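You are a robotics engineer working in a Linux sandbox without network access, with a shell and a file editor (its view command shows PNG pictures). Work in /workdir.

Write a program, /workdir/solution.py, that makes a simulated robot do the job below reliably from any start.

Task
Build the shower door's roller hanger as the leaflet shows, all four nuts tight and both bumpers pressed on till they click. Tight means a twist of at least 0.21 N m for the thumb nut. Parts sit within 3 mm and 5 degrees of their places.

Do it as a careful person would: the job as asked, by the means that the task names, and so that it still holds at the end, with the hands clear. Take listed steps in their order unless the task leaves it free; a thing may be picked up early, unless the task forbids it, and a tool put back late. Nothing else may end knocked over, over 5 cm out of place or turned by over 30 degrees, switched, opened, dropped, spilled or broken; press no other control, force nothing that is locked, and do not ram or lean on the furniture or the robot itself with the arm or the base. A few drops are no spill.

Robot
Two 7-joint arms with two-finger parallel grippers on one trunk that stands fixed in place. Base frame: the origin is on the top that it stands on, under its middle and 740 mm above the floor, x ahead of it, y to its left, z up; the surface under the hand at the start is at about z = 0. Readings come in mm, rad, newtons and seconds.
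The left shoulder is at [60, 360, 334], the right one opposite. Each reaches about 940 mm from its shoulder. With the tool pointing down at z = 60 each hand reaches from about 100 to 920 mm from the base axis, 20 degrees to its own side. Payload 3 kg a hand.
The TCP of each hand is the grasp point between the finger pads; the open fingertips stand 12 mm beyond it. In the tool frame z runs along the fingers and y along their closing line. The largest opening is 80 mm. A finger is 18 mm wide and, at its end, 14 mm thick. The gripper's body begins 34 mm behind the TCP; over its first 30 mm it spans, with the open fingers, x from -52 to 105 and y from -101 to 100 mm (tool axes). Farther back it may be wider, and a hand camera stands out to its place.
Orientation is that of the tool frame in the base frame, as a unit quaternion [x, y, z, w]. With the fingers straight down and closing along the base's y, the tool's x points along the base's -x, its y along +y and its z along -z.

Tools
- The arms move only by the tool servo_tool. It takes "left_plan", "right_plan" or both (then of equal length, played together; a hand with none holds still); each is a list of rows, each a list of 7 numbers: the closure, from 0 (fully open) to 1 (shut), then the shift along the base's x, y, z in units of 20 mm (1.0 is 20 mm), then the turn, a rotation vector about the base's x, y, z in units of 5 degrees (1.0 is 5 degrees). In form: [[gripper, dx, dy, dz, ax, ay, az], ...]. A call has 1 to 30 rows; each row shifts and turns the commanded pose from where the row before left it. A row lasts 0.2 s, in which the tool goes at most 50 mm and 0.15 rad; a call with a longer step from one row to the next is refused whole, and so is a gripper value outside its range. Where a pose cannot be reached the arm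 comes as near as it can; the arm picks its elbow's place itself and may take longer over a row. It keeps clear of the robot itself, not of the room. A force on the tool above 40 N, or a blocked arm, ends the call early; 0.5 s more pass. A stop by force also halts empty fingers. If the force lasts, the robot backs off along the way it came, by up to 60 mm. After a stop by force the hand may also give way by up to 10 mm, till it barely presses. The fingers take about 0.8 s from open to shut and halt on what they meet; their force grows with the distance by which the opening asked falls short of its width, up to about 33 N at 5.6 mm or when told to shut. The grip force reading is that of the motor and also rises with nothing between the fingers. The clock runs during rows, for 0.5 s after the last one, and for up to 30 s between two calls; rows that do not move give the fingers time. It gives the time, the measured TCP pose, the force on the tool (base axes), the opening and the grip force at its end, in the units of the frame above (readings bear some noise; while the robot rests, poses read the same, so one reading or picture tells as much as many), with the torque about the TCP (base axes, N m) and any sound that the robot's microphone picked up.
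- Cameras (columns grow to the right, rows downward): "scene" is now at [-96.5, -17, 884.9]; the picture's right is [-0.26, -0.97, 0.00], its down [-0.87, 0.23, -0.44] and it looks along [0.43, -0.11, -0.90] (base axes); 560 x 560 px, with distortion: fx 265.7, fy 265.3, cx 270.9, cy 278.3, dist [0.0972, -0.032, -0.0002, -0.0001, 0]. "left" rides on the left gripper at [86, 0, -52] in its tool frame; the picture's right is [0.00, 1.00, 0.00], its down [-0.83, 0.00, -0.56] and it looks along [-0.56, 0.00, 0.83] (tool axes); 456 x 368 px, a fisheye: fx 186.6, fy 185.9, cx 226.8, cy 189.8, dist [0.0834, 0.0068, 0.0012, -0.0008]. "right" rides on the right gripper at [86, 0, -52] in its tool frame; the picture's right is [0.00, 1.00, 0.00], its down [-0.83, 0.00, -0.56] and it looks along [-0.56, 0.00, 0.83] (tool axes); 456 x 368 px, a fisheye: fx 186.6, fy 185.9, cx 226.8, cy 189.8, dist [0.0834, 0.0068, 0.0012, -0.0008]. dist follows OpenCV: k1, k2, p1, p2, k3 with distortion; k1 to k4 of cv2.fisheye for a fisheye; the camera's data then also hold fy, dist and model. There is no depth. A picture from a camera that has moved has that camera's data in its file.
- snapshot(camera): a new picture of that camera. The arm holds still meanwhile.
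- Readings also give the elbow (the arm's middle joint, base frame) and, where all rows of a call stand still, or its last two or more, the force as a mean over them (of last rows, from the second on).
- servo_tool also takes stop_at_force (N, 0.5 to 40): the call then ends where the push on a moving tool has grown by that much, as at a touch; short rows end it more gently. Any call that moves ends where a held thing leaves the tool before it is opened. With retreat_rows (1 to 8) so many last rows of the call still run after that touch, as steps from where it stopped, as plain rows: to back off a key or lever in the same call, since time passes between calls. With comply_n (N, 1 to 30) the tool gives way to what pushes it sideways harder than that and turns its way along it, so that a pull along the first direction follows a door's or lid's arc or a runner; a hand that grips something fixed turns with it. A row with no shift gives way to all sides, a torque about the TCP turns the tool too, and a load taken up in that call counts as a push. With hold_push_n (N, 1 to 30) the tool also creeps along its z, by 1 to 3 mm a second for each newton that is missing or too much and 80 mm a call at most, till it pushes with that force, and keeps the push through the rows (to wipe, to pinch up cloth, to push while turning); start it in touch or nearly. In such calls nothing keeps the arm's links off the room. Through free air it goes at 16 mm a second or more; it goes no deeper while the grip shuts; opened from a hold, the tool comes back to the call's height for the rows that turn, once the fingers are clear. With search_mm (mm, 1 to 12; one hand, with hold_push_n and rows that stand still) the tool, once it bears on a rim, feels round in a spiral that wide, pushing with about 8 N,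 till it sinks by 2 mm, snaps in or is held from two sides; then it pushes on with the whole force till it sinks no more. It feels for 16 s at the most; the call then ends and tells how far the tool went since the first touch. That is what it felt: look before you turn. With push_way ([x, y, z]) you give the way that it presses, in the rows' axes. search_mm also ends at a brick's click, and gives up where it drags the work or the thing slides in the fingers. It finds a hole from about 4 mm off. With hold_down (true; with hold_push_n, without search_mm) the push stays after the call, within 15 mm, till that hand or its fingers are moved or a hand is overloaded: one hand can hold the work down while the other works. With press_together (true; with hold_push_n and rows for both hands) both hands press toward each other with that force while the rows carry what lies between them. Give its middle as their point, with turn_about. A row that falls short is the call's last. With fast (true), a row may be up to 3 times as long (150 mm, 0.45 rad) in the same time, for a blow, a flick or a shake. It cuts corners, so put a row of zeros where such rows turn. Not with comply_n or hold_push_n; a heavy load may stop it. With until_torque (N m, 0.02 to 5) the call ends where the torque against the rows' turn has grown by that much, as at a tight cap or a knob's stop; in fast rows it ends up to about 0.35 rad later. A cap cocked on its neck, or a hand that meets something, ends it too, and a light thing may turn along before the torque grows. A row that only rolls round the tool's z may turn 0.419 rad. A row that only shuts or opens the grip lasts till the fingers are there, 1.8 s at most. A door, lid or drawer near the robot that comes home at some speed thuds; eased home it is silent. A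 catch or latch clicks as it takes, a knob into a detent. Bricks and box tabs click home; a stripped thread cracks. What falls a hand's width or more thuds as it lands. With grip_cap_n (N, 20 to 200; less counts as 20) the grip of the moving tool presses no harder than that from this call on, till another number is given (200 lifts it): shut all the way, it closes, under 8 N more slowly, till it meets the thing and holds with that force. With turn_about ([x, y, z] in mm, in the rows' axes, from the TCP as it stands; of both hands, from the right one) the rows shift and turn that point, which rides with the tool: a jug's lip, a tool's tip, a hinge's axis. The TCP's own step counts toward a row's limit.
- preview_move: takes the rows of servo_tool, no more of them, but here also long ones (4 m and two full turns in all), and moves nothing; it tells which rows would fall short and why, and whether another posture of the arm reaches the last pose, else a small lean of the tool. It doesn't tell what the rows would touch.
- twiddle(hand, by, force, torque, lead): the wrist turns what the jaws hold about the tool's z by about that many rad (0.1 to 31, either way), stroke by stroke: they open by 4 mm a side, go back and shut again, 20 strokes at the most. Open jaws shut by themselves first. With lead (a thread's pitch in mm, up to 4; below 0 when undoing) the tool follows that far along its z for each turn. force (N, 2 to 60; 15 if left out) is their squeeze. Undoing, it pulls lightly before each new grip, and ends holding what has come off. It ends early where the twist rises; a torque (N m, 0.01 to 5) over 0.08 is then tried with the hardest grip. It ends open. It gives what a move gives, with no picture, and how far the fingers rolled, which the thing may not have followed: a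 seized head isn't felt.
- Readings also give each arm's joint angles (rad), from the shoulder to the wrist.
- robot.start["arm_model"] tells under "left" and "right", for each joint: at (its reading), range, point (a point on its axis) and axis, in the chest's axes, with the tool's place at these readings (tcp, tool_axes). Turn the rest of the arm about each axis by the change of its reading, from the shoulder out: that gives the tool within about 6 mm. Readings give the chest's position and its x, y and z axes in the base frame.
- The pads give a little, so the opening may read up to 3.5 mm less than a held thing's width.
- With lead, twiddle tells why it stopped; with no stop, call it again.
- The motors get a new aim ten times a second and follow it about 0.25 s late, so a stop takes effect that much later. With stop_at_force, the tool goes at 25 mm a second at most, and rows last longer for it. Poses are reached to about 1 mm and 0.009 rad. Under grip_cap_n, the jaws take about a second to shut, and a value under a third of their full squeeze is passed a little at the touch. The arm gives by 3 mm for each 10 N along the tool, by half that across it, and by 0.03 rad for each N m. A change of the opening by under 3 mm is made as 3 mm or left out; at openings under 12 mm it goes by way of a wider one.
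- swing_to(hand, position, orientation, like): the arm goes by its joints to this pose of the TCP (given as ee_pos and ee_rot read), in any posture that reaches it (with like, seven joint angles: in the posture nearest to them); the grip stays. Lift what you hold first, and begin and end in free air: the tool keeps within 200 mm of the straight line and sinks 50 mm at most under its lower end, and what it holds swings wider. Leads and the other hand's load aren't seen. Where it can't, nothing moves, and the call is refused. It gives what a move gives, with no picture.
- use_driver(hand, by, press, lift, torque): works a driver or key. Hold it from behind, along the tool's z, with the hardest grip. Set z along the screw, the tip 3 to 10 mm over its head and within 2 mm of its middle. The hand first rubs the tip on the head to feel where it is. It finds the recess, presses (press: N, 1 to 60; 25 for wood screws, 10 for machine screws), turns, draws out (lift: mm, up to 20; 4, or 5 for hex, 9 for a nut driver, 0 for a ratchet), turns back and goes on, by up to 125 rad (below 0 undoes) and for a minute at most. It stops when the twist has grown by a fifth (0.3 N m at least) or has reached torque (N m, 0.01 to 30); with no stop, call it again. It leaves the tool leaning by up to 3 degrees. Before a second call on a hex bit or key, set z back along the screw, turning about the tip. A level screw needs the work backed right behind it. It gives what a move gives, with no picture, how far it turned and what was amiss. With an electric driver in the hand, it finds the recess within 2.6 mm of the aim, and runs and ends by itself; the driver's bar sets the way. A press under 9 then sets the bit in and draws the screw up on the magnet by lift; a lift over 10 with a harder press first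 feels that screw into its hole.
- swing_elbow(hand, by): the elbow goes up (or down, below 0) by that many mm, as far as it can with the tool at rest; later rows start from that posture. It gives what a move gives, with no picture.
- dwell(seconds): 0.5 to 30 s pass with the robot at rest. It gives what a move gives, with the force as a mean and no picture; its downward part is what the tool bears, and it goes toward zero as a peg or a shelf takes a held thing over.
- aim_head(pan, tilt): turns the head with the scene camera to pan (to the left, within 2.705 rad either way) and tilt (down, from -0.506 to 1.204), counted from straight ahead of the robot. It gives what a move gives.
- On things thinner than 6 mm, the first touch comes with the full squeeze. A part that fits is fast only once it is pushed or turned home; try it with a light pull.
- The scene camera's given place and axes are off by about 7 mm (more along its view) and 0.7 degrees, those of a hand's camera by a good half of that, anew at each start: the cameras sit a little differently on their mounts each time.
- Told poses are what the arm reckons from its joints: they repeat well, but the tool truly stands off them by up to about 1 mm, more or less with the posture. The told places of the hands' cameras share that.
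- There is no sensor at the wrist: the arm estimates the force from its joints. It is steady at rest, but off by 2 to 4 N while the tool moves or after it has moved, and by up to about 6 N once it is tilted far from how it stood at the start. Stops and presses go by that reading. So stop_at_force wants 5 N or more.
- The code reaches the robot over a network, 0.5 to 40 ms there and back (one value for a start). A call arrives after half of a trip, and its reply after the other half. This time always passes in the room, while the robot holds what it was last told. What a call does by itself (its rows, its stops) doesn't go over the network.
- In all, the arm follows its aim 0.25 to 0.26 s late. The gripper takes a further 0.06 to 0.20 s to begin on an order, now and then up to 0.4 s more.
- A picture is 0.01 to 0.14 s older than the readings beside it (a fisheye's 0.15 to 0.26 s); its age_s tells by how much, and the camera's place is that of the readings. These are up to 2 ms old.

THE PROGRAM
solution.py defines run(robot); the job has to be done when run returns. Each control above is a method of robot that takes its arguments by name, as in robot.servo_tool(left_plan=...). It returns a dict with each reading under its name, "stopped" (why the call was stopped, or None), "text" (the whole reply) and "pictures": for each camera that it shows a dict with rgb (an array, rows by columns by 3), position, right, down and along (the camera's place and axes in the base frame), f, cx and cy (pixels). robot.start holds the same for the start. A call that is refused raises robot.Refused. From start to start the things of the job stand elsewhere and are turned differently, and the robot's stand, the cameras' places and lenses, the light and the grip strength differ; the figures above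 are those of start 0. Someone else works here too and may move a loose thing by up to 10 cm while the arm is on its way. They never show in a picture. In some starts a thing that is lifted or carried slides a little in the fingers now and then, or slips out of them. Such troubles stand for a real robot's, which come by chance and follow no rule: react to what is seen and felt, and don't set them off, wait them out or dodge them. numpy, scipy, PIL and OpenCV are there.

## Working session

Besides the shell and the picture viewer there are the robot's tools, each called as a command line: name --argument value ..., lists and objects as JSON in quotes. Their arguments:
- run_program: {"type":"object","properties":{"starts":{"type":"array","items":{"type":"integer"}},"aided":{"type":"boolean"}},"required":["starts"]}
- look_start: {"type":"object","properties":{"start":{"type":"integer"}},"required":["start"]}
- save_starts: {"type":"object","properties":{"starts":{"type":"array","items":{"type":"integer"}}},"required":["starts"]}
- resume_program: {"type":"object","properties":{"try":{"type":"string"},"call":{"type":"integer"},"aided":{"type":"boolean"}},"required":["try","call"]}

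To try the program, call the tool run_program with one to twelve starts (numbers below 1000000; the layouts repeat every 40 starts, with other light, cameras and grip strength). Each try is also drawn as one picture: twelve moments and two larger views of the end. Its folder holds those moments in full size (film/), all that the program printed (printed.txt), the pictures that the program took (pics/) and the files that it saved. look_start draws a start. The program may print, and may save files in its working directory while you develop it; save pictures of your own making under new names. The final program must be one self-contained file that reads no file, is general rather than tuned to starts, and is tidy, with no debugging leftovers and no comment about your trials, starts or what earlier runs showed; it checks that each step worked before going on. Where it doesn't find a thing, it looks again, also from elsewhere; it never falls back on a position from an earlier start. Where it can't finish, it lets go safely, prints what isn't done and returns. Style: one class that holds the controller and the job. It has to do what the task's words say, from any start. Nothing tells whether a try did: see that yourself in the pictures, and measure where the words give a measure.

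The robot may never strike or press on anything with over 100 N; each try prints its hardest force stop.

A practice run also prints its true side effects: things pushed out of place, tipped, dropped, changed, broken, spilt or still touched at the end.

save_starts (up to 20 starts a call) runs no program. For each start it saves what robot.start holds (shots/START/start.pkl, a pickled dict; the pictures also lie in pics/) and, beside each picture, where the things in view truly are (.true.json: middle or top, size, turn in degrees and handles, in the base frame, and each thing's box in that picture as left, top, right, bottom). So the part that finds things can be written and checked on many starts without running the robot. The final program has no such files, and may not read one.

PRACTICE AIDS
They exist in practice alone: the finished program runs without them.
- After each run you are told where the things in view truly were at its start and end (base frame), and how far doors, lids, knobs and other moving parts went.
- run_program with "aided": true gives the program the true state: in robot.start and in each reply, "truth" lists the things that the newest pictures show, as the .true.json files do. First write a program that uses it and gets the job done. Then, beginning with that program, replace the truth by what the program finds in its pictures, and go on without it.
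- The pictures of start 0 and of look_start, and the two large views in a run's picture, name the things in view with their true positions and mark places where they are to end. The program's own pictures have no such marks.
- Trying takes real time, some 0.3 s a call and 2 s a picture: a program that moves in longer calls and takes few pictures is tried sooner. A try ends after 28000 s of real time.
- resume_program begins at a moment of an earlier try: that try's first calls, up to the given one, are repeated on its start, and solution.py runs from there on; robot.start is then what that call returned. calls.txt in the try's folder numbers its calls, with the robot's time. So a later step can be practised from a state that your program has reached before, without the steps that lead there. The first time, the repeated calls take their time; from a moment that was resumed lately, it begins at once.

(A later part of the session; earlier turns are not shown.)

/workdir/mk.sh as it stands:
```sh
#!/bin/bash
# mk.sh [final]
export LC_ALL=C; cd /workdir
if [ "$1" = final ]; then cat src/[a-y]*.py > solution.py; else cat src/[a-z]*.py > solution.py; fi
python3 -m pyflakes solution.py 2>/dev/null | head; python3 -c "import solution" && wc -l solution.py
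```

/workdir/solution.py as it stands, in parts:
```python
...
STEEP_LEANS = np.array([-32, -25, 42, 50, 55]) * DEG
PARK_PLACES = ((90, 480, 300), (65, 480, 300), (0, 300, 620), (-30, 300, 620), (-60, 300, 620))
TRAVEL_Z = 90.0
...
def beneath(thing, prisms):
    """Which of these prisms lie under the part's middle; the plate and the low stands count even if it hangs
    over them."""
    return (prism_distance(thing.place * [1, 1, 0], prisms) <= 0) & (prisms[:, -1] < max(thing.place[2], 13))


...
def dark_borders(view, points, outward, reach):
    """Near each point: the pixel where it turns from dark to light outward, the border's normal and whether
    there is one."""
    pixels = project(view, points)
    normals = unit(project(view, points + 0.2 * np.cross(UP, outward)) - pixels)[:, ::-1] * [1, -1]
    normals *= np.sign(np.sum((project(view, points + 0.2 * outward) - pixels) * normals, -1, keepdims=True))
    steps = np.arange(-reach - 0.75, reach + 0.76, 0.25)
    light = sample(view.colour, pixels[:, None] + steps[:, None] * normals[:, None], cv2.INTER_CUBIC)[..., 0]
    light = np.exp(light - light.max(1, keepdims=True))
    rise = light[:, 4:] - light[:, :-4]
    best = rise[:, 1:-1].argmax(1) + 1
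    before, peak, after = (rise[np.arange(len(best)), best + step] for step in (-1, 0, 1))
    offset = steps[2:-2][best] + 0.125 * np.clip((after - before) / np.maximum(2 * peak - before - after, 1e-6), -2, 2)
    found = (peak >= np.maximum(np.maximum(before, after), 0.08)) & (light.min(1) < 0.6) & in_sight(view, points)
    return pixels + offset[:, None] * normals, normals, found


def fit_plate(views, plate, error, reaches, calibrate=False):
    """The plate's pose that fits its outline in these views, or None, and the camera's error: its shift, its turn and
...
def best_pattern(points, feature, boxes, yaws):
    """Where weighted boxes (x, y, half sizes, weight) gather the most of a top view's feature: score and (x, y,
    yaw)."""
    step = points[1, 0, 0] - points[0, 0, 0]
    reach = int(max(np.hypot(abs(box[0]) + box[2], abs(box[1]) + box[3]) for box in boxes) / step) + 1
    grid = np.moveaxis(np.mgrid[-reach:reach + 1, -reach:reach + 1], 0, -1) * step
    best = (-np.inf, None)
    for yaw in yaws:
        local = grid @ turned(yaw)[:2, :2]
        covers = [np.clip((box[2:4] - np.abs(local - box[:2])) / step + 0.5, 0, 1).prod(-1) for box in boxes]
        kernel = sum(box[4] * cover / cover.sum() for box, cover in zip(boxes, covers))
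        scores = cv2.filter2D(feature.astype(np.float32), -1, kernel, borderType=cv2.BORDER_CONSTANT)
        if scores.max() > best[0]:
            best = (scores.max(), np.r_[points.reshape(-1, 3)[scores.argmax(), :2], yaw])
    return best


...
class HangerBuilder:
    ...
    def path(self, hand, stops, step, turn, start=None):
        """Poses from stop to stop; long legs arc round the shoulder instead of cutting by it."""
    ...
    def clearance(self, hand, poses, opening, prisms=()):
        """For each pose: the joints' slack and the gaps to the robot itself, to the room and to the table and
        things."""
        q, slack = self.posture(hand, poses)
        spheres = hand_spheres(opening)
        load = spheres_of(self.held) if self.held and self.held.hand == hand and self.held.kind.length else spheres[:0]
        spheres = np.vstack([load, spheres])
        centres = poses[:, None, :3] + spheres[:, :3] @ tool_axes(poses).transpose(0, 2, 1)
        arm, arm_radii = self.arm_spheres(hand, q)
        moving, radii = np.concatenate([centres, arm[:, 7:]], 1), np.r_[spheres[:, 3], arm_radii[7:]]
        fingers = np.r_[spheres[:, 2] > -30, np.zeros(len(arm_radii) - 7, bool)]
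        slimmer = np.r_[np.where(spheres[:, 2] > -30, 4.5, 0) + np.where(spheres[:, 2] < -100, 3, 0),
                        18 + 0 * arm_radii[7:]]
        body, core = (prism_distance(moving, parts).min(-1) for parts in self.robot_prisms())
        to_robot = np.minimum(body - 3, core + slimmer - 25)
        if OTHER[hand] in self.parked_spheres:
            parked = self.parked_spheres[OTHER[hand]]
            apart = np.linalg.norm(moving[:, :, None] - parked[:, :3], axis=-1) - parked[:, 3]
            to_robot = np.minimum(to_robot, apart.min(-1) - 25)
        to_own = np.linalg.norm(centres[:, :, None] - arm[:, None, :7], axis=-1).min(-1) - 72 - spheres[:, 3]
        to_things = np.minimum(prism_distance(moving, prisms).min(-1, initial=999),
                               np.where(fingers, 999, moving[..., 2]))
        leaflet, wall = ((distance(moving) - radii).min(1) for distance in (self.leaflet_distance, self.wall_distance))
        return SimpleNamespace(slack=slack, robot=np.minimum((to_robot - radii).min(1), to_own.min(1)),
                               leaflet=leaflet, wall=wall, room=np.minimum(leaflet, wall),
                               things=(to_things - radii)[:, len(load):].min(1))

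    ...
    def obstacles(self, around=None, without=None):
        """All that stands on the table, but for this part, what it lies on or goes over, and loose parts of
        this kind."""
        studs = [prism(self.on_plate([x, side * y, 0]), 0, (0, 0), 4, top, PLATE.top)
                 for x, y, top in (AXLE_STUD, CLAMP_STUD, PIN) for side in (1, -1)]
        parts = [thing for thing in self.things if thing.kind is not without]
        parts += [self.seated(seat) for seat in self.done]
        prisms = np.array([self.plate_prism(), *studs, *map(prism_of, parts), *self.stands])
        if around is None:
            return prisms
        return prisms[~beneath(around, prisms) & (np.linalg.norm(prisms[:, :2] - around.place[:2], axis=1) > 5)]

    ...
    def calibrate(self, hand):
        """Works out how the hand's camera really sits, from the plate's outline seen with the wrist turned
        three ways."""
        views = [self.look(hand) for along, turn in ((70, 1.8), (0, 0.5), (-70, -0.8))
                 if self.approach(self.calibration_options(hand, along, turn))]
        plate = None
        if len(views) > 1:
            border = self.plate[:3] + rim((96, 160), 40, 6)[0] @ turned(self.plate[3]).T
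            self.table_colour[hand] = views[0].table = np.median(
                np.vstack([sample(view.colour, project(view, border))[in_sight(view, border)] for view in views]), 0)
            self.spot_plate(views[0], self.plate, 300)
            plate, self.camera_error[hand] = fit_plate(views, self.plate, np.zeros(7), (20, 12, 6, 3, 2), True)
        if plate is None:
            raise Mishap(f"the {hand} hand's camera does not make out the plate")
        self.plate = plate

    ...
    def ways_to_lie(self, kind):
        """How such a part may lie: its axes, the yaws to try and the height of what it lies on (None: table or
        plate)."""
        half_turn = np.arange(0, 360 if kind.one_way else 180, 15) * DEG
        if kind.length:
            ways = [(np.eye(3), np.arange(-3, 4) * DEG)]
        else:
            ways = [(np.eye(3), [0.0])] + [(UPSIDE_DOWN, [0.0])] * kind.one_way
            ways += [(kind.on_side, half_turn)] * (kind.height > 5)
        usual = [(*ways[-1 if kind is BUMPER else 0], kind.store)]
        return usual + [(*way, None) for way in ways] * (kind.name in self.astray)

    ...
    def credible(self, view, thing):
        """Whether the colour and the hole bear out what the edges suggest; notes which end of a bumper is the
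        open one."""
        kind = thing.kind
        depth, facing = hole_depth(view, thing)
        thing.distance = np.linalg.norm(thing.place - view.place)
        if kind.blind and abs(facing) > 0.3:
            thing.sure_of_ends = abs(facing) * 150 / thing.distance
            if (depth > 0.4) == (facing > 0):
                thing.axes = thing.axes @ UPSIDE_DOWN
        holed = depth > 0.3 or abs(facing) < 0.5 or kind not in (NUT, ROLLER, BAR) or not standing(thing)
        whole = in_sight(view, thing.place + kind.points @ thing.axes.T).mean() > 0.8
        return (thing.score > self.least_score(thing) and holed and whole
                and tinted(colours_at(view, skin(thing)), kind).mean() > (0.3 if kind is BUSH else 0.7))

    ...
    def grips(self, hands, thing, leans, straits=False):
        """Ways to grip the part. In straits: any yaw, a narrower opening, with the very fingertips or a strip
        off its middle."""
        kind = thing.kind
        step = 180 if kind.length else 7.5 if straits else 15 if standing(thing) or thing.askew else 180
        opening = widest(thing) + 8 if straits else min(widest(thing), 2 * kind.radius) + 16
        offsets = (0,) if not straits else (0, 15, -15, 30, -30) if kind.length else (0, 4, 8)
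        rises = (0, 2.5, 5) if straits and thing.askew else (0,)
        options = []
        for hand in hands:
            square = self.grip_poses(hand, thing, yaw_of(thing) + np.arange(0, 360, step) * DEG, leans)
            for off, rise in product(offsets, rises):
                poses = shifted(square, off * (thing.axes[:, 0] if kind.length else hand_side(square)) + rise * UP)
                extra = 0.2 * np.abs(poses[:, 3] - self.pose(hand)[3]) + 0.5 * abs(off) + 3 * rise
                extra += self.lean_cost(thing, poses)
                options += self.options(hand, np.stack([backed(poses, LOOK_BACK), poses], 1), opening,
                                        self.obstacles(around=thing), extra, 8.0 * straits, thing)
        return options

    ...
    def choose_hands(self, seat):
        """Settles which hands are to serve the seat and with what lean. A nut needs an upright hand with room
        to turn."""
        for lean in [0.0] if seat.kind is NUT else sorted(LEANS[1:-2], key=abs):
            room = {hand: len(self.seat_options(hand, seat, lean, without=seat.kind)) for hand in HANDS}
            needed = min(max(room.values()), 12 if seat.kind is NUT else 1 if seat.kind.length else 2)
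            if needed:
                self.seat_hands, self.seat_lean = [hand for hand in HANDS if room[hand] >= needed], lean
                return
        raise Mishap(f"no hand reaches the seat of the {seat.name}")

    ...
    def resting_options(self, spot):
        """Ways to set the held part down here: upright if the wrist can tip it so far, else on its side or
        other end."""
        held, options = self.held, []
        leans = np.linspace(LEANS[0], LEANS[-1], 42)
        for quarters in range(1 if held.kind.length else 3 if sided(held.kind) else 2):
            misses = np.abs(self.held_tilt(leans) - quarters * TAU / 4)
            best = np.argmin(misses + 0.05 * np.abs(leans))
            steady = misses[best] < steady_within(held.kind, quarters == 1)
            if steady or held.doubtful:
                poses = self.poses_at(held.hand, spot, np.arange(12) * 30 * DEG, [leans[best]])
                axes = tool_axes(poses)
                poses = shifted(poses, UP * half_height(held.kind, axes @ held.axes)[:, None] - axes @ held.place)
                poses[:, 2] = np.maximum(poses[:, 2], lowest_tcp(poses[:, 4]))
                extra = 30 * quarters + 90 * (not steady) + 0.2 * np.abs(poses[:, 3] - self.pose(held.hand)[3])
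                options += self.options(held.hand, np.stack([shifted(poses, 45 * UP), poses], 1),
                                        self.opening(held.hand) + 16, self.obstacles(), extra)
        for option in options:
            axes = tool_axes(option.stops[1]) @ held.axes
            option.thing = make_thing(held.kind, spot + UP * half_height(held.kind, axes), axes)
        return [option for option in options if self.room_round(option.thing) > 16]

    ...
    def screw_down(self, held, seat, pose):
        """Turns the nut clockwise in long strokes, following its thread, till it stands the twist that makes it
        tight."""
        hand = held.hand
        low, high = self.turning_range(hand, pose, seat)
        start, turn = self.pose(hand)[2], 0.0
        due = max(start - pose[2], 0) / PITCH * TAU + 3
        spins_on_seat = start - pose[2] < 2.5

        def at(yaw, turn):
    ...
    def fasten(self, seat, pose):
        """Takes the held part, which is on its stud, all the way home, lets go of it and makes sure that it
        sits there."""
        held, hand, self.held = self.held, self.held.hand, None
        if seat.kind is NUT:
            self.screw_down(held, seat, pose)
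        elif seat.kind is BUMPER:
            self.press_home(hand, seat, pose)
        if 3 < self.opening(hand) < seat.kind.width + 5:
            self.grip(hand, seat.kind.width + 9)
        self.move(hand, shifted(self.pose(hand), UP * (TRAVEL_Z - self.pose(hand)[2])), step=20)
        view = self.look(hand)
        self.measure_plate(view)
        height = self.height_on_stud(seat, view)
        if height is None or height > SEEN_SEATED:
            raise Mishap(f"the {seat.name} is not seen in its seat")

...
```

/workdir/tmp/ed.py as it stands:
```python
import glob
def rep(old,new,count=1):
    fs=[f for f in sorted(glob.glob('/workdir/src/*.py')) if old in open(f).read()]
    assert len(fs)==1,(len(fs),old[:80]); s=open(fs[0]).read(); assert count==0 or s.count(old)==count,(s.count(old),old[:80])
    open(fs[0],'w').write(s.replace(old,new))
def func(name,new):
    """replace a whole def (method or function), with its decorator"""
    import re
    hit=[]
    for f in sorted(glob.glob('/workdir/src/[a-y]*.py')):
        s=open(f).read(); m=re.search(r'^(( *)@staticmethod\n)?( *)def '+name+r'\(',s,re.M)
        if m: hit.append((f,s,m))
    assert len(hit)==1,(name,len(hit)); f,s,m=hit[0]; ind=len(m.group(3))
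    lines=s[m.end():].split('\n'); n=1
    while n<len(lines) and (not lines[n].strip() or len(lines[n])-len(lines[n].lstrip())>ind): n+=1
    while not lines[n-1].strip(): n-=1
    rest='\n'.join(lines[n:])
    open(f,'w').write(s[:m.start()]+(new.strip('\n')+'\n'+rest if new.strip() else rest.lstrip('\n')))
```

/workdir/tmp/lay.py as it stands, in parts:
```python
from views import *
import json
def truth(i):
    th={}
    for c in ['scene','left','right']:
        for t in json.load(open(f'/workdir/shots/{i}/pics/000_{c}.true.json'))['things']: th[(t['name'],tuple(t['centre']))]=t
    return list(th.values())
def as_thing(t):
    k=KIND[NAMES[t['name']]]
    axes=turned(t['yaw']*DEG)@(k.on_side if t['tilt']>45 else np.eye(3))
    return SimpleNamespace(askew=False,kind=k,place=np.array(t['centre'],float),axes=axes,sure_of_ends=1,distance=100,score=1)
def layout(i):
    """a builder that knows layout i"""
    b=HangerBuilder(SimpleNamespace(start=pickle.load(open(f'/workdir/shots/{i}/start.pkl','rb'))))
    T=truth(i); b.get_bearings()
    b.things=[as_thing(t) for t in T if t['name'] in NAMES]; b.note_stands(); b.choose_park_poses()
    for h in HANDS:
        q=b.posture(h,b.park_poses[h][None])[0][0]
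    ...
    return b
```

```bash
cd /workdir && cat > tmp/e42.py <<'EOF'
import sys,re,glob; sys.path.insert(0,'tmp')
from ed import *
def doc(start,new):
    n=0
    for f in sorted(glob.glob('src/[a-y]*.py')):
        s=open(f).read(); t,k=re.subn(r'"""'+re.escape(start)+r'.*?"""',lambda m:'"""'+new+'"""',s,flags=re.S); n+=k
        if k: open(f,'w').write(t)
    assert n==1,(start,n)
doc('Which of these prisms lie under',"Which of these prisms lie under the part's middle; the plate and low stands count even if it overhangs them.")
doc('Near each point: the pixel',"Near each point: the pixel where dark turns light outward, the border's normal and whether there is one.")
doc('Where weighted boxes',"Where weighted boxes (x, y, half sizes, weight) gather most of a top view's feature: score and (x, y, yaw).")
doc("For each pose: the joints' slack","For each pose: the joints' slack and the gaps to the robot itself, to the room and to table and things.")
doc('All that stands on the table',"All that stands on the table, except this part, what it lies on or goes over and this kind's loose parts.")
doc("Works out how the hand's camera","Works out how the hand's camera really sits, from the plate's outline with the wrist turned three ways.")
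doc('How such a part may lie',"How such a part may lie: its axes, the yaws to try and the height of its support (None: table or plate).")
doc('Whether the colour and the hole',"Whether the colour and the hole bear out what the edges suggest; settles which end of a bumper is open.")
doc('Ways to grip the part',"Ways to grip the part. In straits: any yaw, a narrower opening, by the fingertips or off a strip's middle.")
doc('Settles which hands',"Settles which hands are to serve the seat and with what lean. A nut needs an upright hand, free to turn.")
doc('Ways to set the held part down here',"Ways to set the held part down here: upright if the wrist can tip it so far, else on its side or top.")
doc('Turns the nut clockwise',"Turns the nut clockwise in long strokes, following its thread, till it stands the twist of a tight nut.")
doc('Takes the held part, which is on its stud',"Takes the held part, which is on its stud, all the way home, lets go and makes sure that it sits there.")
rep('''            plate, self.camera_error[hand] = fit_plate(views, self.plate, np.zeros(7), (20, 12, 6, 3, 2), True)''',
'''            reaches = (20, 12, 6, 3, 2)
            plate, self.camera_error[hand] = fit_plate(views, self.plate, np.zeros(7), reaches, calibrate=True)''')
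rep('''PARK_PLACES = (''','''# Bearing (degrees outward), distance from the shoulder and height, in the order of preference.
PARK_PLACES = (''')
rep('18 + 0 * arm_radii[7:]]','np.full(len(arm_radii) - 7, 18)]')
EOF
python3 tmp/e42.py && ./mk.sh final && awk 'length>120{print FNR": "$0}' solution.py; ls runs | tail -3; d=$(ls -d runs/* | tail -1); ls $d | head; grep -h -r " push " runs/*029*/ --include=log.txt | awk '{print $3,$4,$6}' | sort | uniq -c; cat tmp/smoke.py | head -60
```

```text
1872 solution.py
029_start92
029_start94
029_start99
calls.txt
film
film.png
log.txt
pics
printed.txt
solution.py
v001_calibrate.pkl
v002_calibrate.pkl
v003_calibrate.pkl
     24 push 25 snap
from lay import *
import sys
for i in map(int,sys.argv[1:]):
    b=layout(i); print('== layout',i,'plate',b.plate, 'yaw',b.plate[3]/DEG)
    for seat in SEATS:
        t0=time.process_time()
        try: b.choose_hands(seat)
        except Mishap as e: print('  ',seat.name,e); continue
        t1=time.process_time()
        things=b.loose(seat.kind)
        opt=None
        for n,plan in enumerate(b.plans_to_take(things)):
            if plan: opt=min(plan,key=lambda o:o.cost); break
        t2=time.process_time()
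        if opt is None: print('  ',seat.name,'NO PLAN',[t.place for t in things]); b.done.append(seat); continue
        r=next(b.routes(opt.hand,opt.stops[0],opt.opening,False),None)
        print('  %-28s'%seat.name,b.seat_hands,round(b.seat_lean/DEG),'plan',n,opt.hand,opt.thing.place,(opt.stops[1,3:]/DEG).round(),'cost %.1f'%opt.cost,'route',None if r is None else len(r),'cpu %.1f %.1f %.1f'%(t1-t0,t2-t1,time.process_time()-t2))
        b.things=[t for t in b.things if t is not opt.thing]
        if n>3 and opt.opening:
            th=opt.thing; ax=tool_axes(opt.stops[1]); axes=ax.T@th.axes
            b.held=SimpleNamespace(kind=th.kind,hand=opt.hand,place=(th.place-opt.stops[1,:3])@ax*[1,0,1],least=0,doubtful=False,axes=tipped(np.arctan2(axes[0,2],axes[2,2])) if across(th,opt.stops[1]) else axes)
            x,y=np.mgrid[120:500:40,-400:401:40]; b.bare_spots=set(zip(x.ravel()*1.,y.ravel()*1.,0.*x.ravel()))
            b.reading[opt.hand+'_gripper_width']=th.kind.width
            t3=time.process_time(); o=b.handy_resting_options(); 
            if o:
                k=min(o,key=lambda o:o.cost); print('        rest',len(o),k.thing.place,'upright',upright(k.thing),(k.stops[1,3:]/DEG).round(),'cost %.1f cpu %.1f'%(k.cost,time.process_time()-t3))
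            else: print('        NO REST')
            b.held=None
        b.done.append(seat)
```

```bash
cd /workdir && grep -l -r "left_gripper_width:" runs/*/printed.txt | head -3; f=$(grep -l -r "left_gripper_width:" runs/*/printed.txt | head -1); [ -n "$f" ] && head -40 $f | cut -c1-250; grep -h -r "SOUND" runs/029*/log.txt | cut -d' ' -f3- | sort | uniq -c; cd tmp && timeout 300 python3 smoke.py 3 | tail -20
```

```text
runs/004_start0/printed.txt
runs/006_start0/printed.txt
runs/007_start0/printed.txt
[{'name': 'gasket strip', 'centre': [325.0, -281.0, 14.0], 'size': [140.0, 32.0, 4.0], 'yaw': -91.0, 'tilt': 0, 'foot_top_z': [12.0, 16.0]}, {'name': 'clamp bar', 'centre': [395.0, -283.0, 15.0], 'size': [140.0, 32.0, 6.0], 'yaw': -91.0, 'tilt': 0, '
go left [450 150 300] -> [450.5 149.8 300.7] err [ 0.5 -0.2  0.7] rot 0.0 None t 2.5 F [-0.5, 1.0, -0.8]
t: 2.5
left_ee_pos: [450.5, 149.8, 300.7]
left_ee_rot: [0.0, 1.0, 0.0, 0.0]
left_wrist_force: [-0.5, 1.0, -0.8]
left_ft_torque: [-0.02, -0.07, -0.01]
left_gripper_width: 80.0
left_grasp_force: 0.2
left_joint angles: [0.326, -0.278, 0.162, 2.456, 0.054, 0.962, 0.452]
left_elbow: [48.0, 350.0, 660.0]
right_ee_pos: [476.9, -296.2, 261.2]
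right_ee_rot: [0.0, 1.0, 0.0, 0.0]
right_wrist_force: [0.6, -0.3, -0.6]
right_ft_torque: [0.02, 0.06, 0.07]
right_gripper_width: 80.0
right_grasp_force: 0.1
right_joint angles: [0.073, -0.283, 0.079, 2.576, 0.028, 0.848, 0.129]
right_elbow: [50.1, -354.1, 659.8]
left joints allow a turn about the tool's z of: [4.189, -1.745]
chest position: [-0.0, 0.0, 334.0]
chest axes: [[1.0, 0.0, 0.0], [0.0, 1.0, 0.0], [0.0, 0.0, 1.0]]
head pan, tilt: [-0.262, 1.114]
dict_keys(['stopped', 'text', 't', 'left_ee_pos', 'left_ee_rot', 'left_wrist_force', 'left_ft_torque', 'left_gripper_width', 'left_grasp_force', 'left_joint angles', 'left_elbow', 'right_ee_pos', 'right_ee_rot', 'right_wrist_force', 'right_ft_torque'
go right [ 400 -400  300] -> [ 399.5 -399.7  299.5] err [-0.5  0.3 -0.5] rot 0.28 None t 3.8 F [0.7, 1.1, -2.4]
go left [490 230 110] -> [489.3 231.1 109.5] err [-0.7  1.1 -0.5] rot 0.24 None t 6.4 F [-0.7, 1.8, 1.6]
go left [490 130 110] -> [489.9 129.9 110. ] err [-0.1 -0.1  0. ] rot 0.32 None t 8.3 F [0.2, 0.9, 0.6]
go left [490  30 110] -> [490.2  30.1 110.8] err [0.2 0.1 0.8] rot 0.34 None t 9.4 F [-0.9, 0.5, -0.2]
go left [490 -70 110] -> [489.8 -70.  109.5] err [-0.2  0.  -0.5] rot 0.18 None t 10.5 F [-1.6, 2.1, 1.2]
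go left [550 -70 190] -> [549.9 -69.6 189.9] err [-0.1  0.4 -0.1] rot 0.14 None t 11.6 F [-1.6, 0.3, -0.7]
go left [550  30 190] -> [550.3  30.4 190.3] err [0.3 0.4 0.3] rot 0.43 None t 12.7 F [-1.4, 0.5, 0.8]
go left [550 130 190] -> [549.5 127.8 189.7] err [-0.5 -2.2 -0.3] rot 0.33 None t 14.6 F [-1.7, 1.9, -1.2]
go left [550 230 190] -> [550.  229.8 189.4] err [ 0.  -0.2 -0.6] rot 0.27 None t 15.7 F [-0.8, -0.1, 2.2]
go left [600 230 260] -> [600.8 231.6 260.6] err [0.8 1.6 0.6] rot 0.24 None t 17.6 F [-2.0, 0.2, 0.8]
go left [600 130 260] -> [599.7 129.6 259.6] err [-0.3 -0.4 -0.4] rot 0.37 None t 18.7 F [-1.9, 1.3, 0.6]
go left [600  30 260] -> [600.   29.6 260.3] err [ 0.  -0.4  0.3] rot 0.23 None t 19.8 F [-0.3, 0.0, 1.2]
go left [600 -70 260] -> [599.7 -69.  259.9] err [-0.3  1.  -0.1] rot 0.14 None t 21.7 F [-1.0, 1.2, 0.6]
taken
go left [400   0 200] -> [399.9  -0.8 199.8] err [-0.1 -0.8 -0.2] rot 0.34 None t 24.2 F [0.4, 1.8, 0.7]
go left [330 -20 100] -> [329.5 -20.   99.6] err [-0.5  0.  -0.4] rot 0.32 None t 25.5 F [-3.1, 1.8, 0.8]
     24 SOUND ['heard: snap']
      2 SOUND ['heard: thud']Traceback (most recent call last):
  File "/workdir/tmp/smoke.py", line 4, in <module>
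    b=layout(i); print('== layout',i,'plate',b.plate, 'yaw',b.plate[3]/DEG)
  File "/workdir/tmp/lay.py", line 16, in layout
    b.things=[as_thing(t) for t in T if t['name'] in NAMES]; b.note_stands(); b.choose_park_poses()
                                                             ^^^^^^^^^^^^^
AttributeError: 'HangerBuilder' object has no attribute 'note_stands'. Did you mean: 'map_stands'?
```

```bash
cd /workdir/tmp && sed -i 's/note_stands/map_stands/' lay.py && timeout 500 python3 smoke.py 3 19 | tail -42; cd .. && cp -r src tmp/src_030 && cp solution.py tmp/final_030.py
```

```text
  right roller (axle stud)     ['left', 'right'] 0 plan 4 right [75. 85.  8.] [239. -25.] cost 4.1 route 5 cpu 0.0 0.2 0.2
        rest 6 [ 480.   -280.      8.43] upright True [ 90. -24.] cost 2.9 cpu 0.3
  left washer (axle stud)      ['right'] 0 plan 3 right [295. 337.  21.] [-13.   0.] cost 8.4 route None cpu 0.0 0.0 0.3
  right washer (axle stud)     ['left', 'right'] 0 plan 4 right [264. 388.  21.] [-28.  30.] cost 2.6 route 5 cpu 0.0 0.2 0.1
        rest 6 [ 440.  -320.     2.5] upright True [30. 30.] cost 3.2 cpu 0.3
  left nut (axle stud)         ['right'] 0 plan 3 right [396.  50.   6.] [-44.   0.] cost 1.2 route 3 cpu 0.0 0.0 0.0
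  right nut (axle stud)        ['left', 'right'] 0 plan 3 left [254. -90.   6.] [8. 0.] cost 1.3 route 3 cpu 0.0 0.1 0.0
  gasket (clamp studs)         ['right'] 0 plan 3 right [ 344. -148.   14.] [62.  0.] cost 2.9 route 3 cpu 0.0 0.0 0.0
  left sleeve (clamp studs)    ['right'] 0 plan 3 right [202. 248.   5.] [115.   0.] cost 6.6 route None cpu 0.0 0.0 0.3
  right sleeve (clamp studs)   ['left', 'right'] 0 plan 3 left [413. 498.   5.] [89.  0.] cost 2.1 route 3 cpu 0.0 0.0 0.0
  clamp bar (clamp studs)      ['right'] 0 plan 3 right [ 406. -181.   15.] [62.  0.] cost 2.0 route 3 cpu 0.0 0.0 0.0
  left nut (clamp studs)       ['right'] 0 plan 3 right [156.  29.   6.] [154.   0.] cost 3.5 route 3 cpu 0.0 0.0 0.0
  right nut (clamp studs)      ['left', 'right'] 0 plan 3 left [ 261. -242.    6.] [-109.    0.] cost 1.3 route 5 cpu 0.0 0.0 0.1
  left bumper                  ['right'] 0 plan 4 left [120. -68.   9.] [-276.  -25.] cost 7.0 route 5 cpu 0.0 0.0 0.2
        rest 6 [400.   120.    13.18] upright True [-120.   50.] cost 4.3 cpu 0.4
  right bumper                 ['left', 'right'] 0 plan 5 right [449. -77.   9.] [ -4. -12.] cost 25.4 route 3 cpu 0.0 1.1 0.0
        rest 7 [ 480.   -280.      8.48] upright False [30.  0.] cost 34.8 cpu 0.3
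== layout 19 plate [344. -56.   0.   0.] yaw 0.0
  left bush (axle stud)        ['left', 'right'] 0 plan 3 left [462.  15.  10.] [-19.   0.] cost 1.2 route 3 cpu 0.0 0.1 0.0
  right bush (axle stud)       ['left', 'right'] 0 plan 4 right [162. 290.  10.] [148. -32.] cost 9.2 route 3 cpu 0.0 0.2 0.0
        rest 6 [ 440. -240.   10.] upright True [ 90. -32.] cost 4.1 cpu 0.4
  left roller (axle stud)      ['left', 'right'] 0 plan 3 right [360. 374.   8.] [-34.   0.] cost 4.8 route 5 cpu 0.0 0.1 0.1
  right roller (axle stud)     ['left', 'right'] 0 plan 4 right [120.  86.   8.] [-2. 30.] cost 2.4 route 3 cpu 0.0 0.2 0.0
        rest 6 [ 440. -240.    8.] upright True [ 0. 30.] cost 2.4 cpu 0.3
  left washer (axle stud)      ['left', 'right'] 0 plan 3 left [463. 146.  21.] [-68.   0.] cost 1.2 route 3 cpu 0.0 0.1 0.0
  right washer (axle stud)     ['left', 'right'] 0 plan 3 left [470.  86.  21.] [-68.   0.] cost 1.2 route 3 cpu 0.0 0.0 0.0
  left nut (axle stud)         ['left', 'right'] 0 plan 3 right [465. -72.   6.] [-3.  0.] cost 1.2 route 3 cpu 0.0 0.1 0.0
  right nut (axle stud)        ['left', 'right'] 0 plan 3 right [296. 130.   6.] [-5.  0.] cost 1.3 route 3 cpu 0.0 0.1 0.0
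  gasket (clamp studs)         ['left', 'right'] 0 plan 4 left [ 299. -358.   14.] [-111.  -25.] cost 2.2 route 3 cpu 0.0 0.0 0.1
        rest 6 [360.   160.     3.22] upright True [-150.  -24.] cost 3.5 cpu 0.2
  left sleeve (clamp studs)    ['left', 'right'] 0 plan 3 left [495. 206.   5.] [24.  0.] cost 1.1 route 3 cpu 0.0 0.1 0.0
  right sleeve (clamp studs)   ['left', 'right'] 0 plan 4 right [298. 357.   5.] [104. -25.] cost 2.2 route 3 cpu 0.0 0.2 0.1
        rest 6 [ 440.   -240.      5.15] upright True [120. -24.] cost 2.8 cpu 0.5
  clamp bar (clamp studs)      ['left', 'right'] 0 plan 4 left [ 364. -384.   15.] [-111.  -25.] cost 2.2 route 5 cpu 0.0 0.0 0.1
        rest 6 [360.   160.     4.22] upright True [-150.  -24.] cost 3.5 cpu 0.2
  left nut (clamp studs)       ['left', 'right'] 0 plan 3 left [ 140. -202.    6.] [-123.    0.] cost 3.3 route 3 cpu 0.0 0.1 0.0
  right nut (clamp studs)      ['left', 'right'] 0 plan 4 left [ 226. -279.    6.] [-152.  -12.] cost 2.2 route 3 cpu 0.0 0.2 0.1
        rest 6 [360. 160.   6.] upright True [-180.  -12.] cost 3.8 cpu 0.3
  left bumper                  ['left', 'right'] 0 plan 4 left [ 234. -165.    9.] [-260.  -25.] cost 5.8 route None cpu 0.0 0.0 0.3
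        rest 6 [360.   160.    13.18] upright True [60. 50.] cost 3.5 cpu 0.5
  right bumper                 ['left', 'right'] 0 plan 4 left [ 156. -135.    9.] [-101.    0.] cost 21.9 route 3 cpu 0.0 0.0 0.0
        rest 11 [360.   160.     8.76] upright False [60. -2.] cost 35.8 cpu 0.3
```

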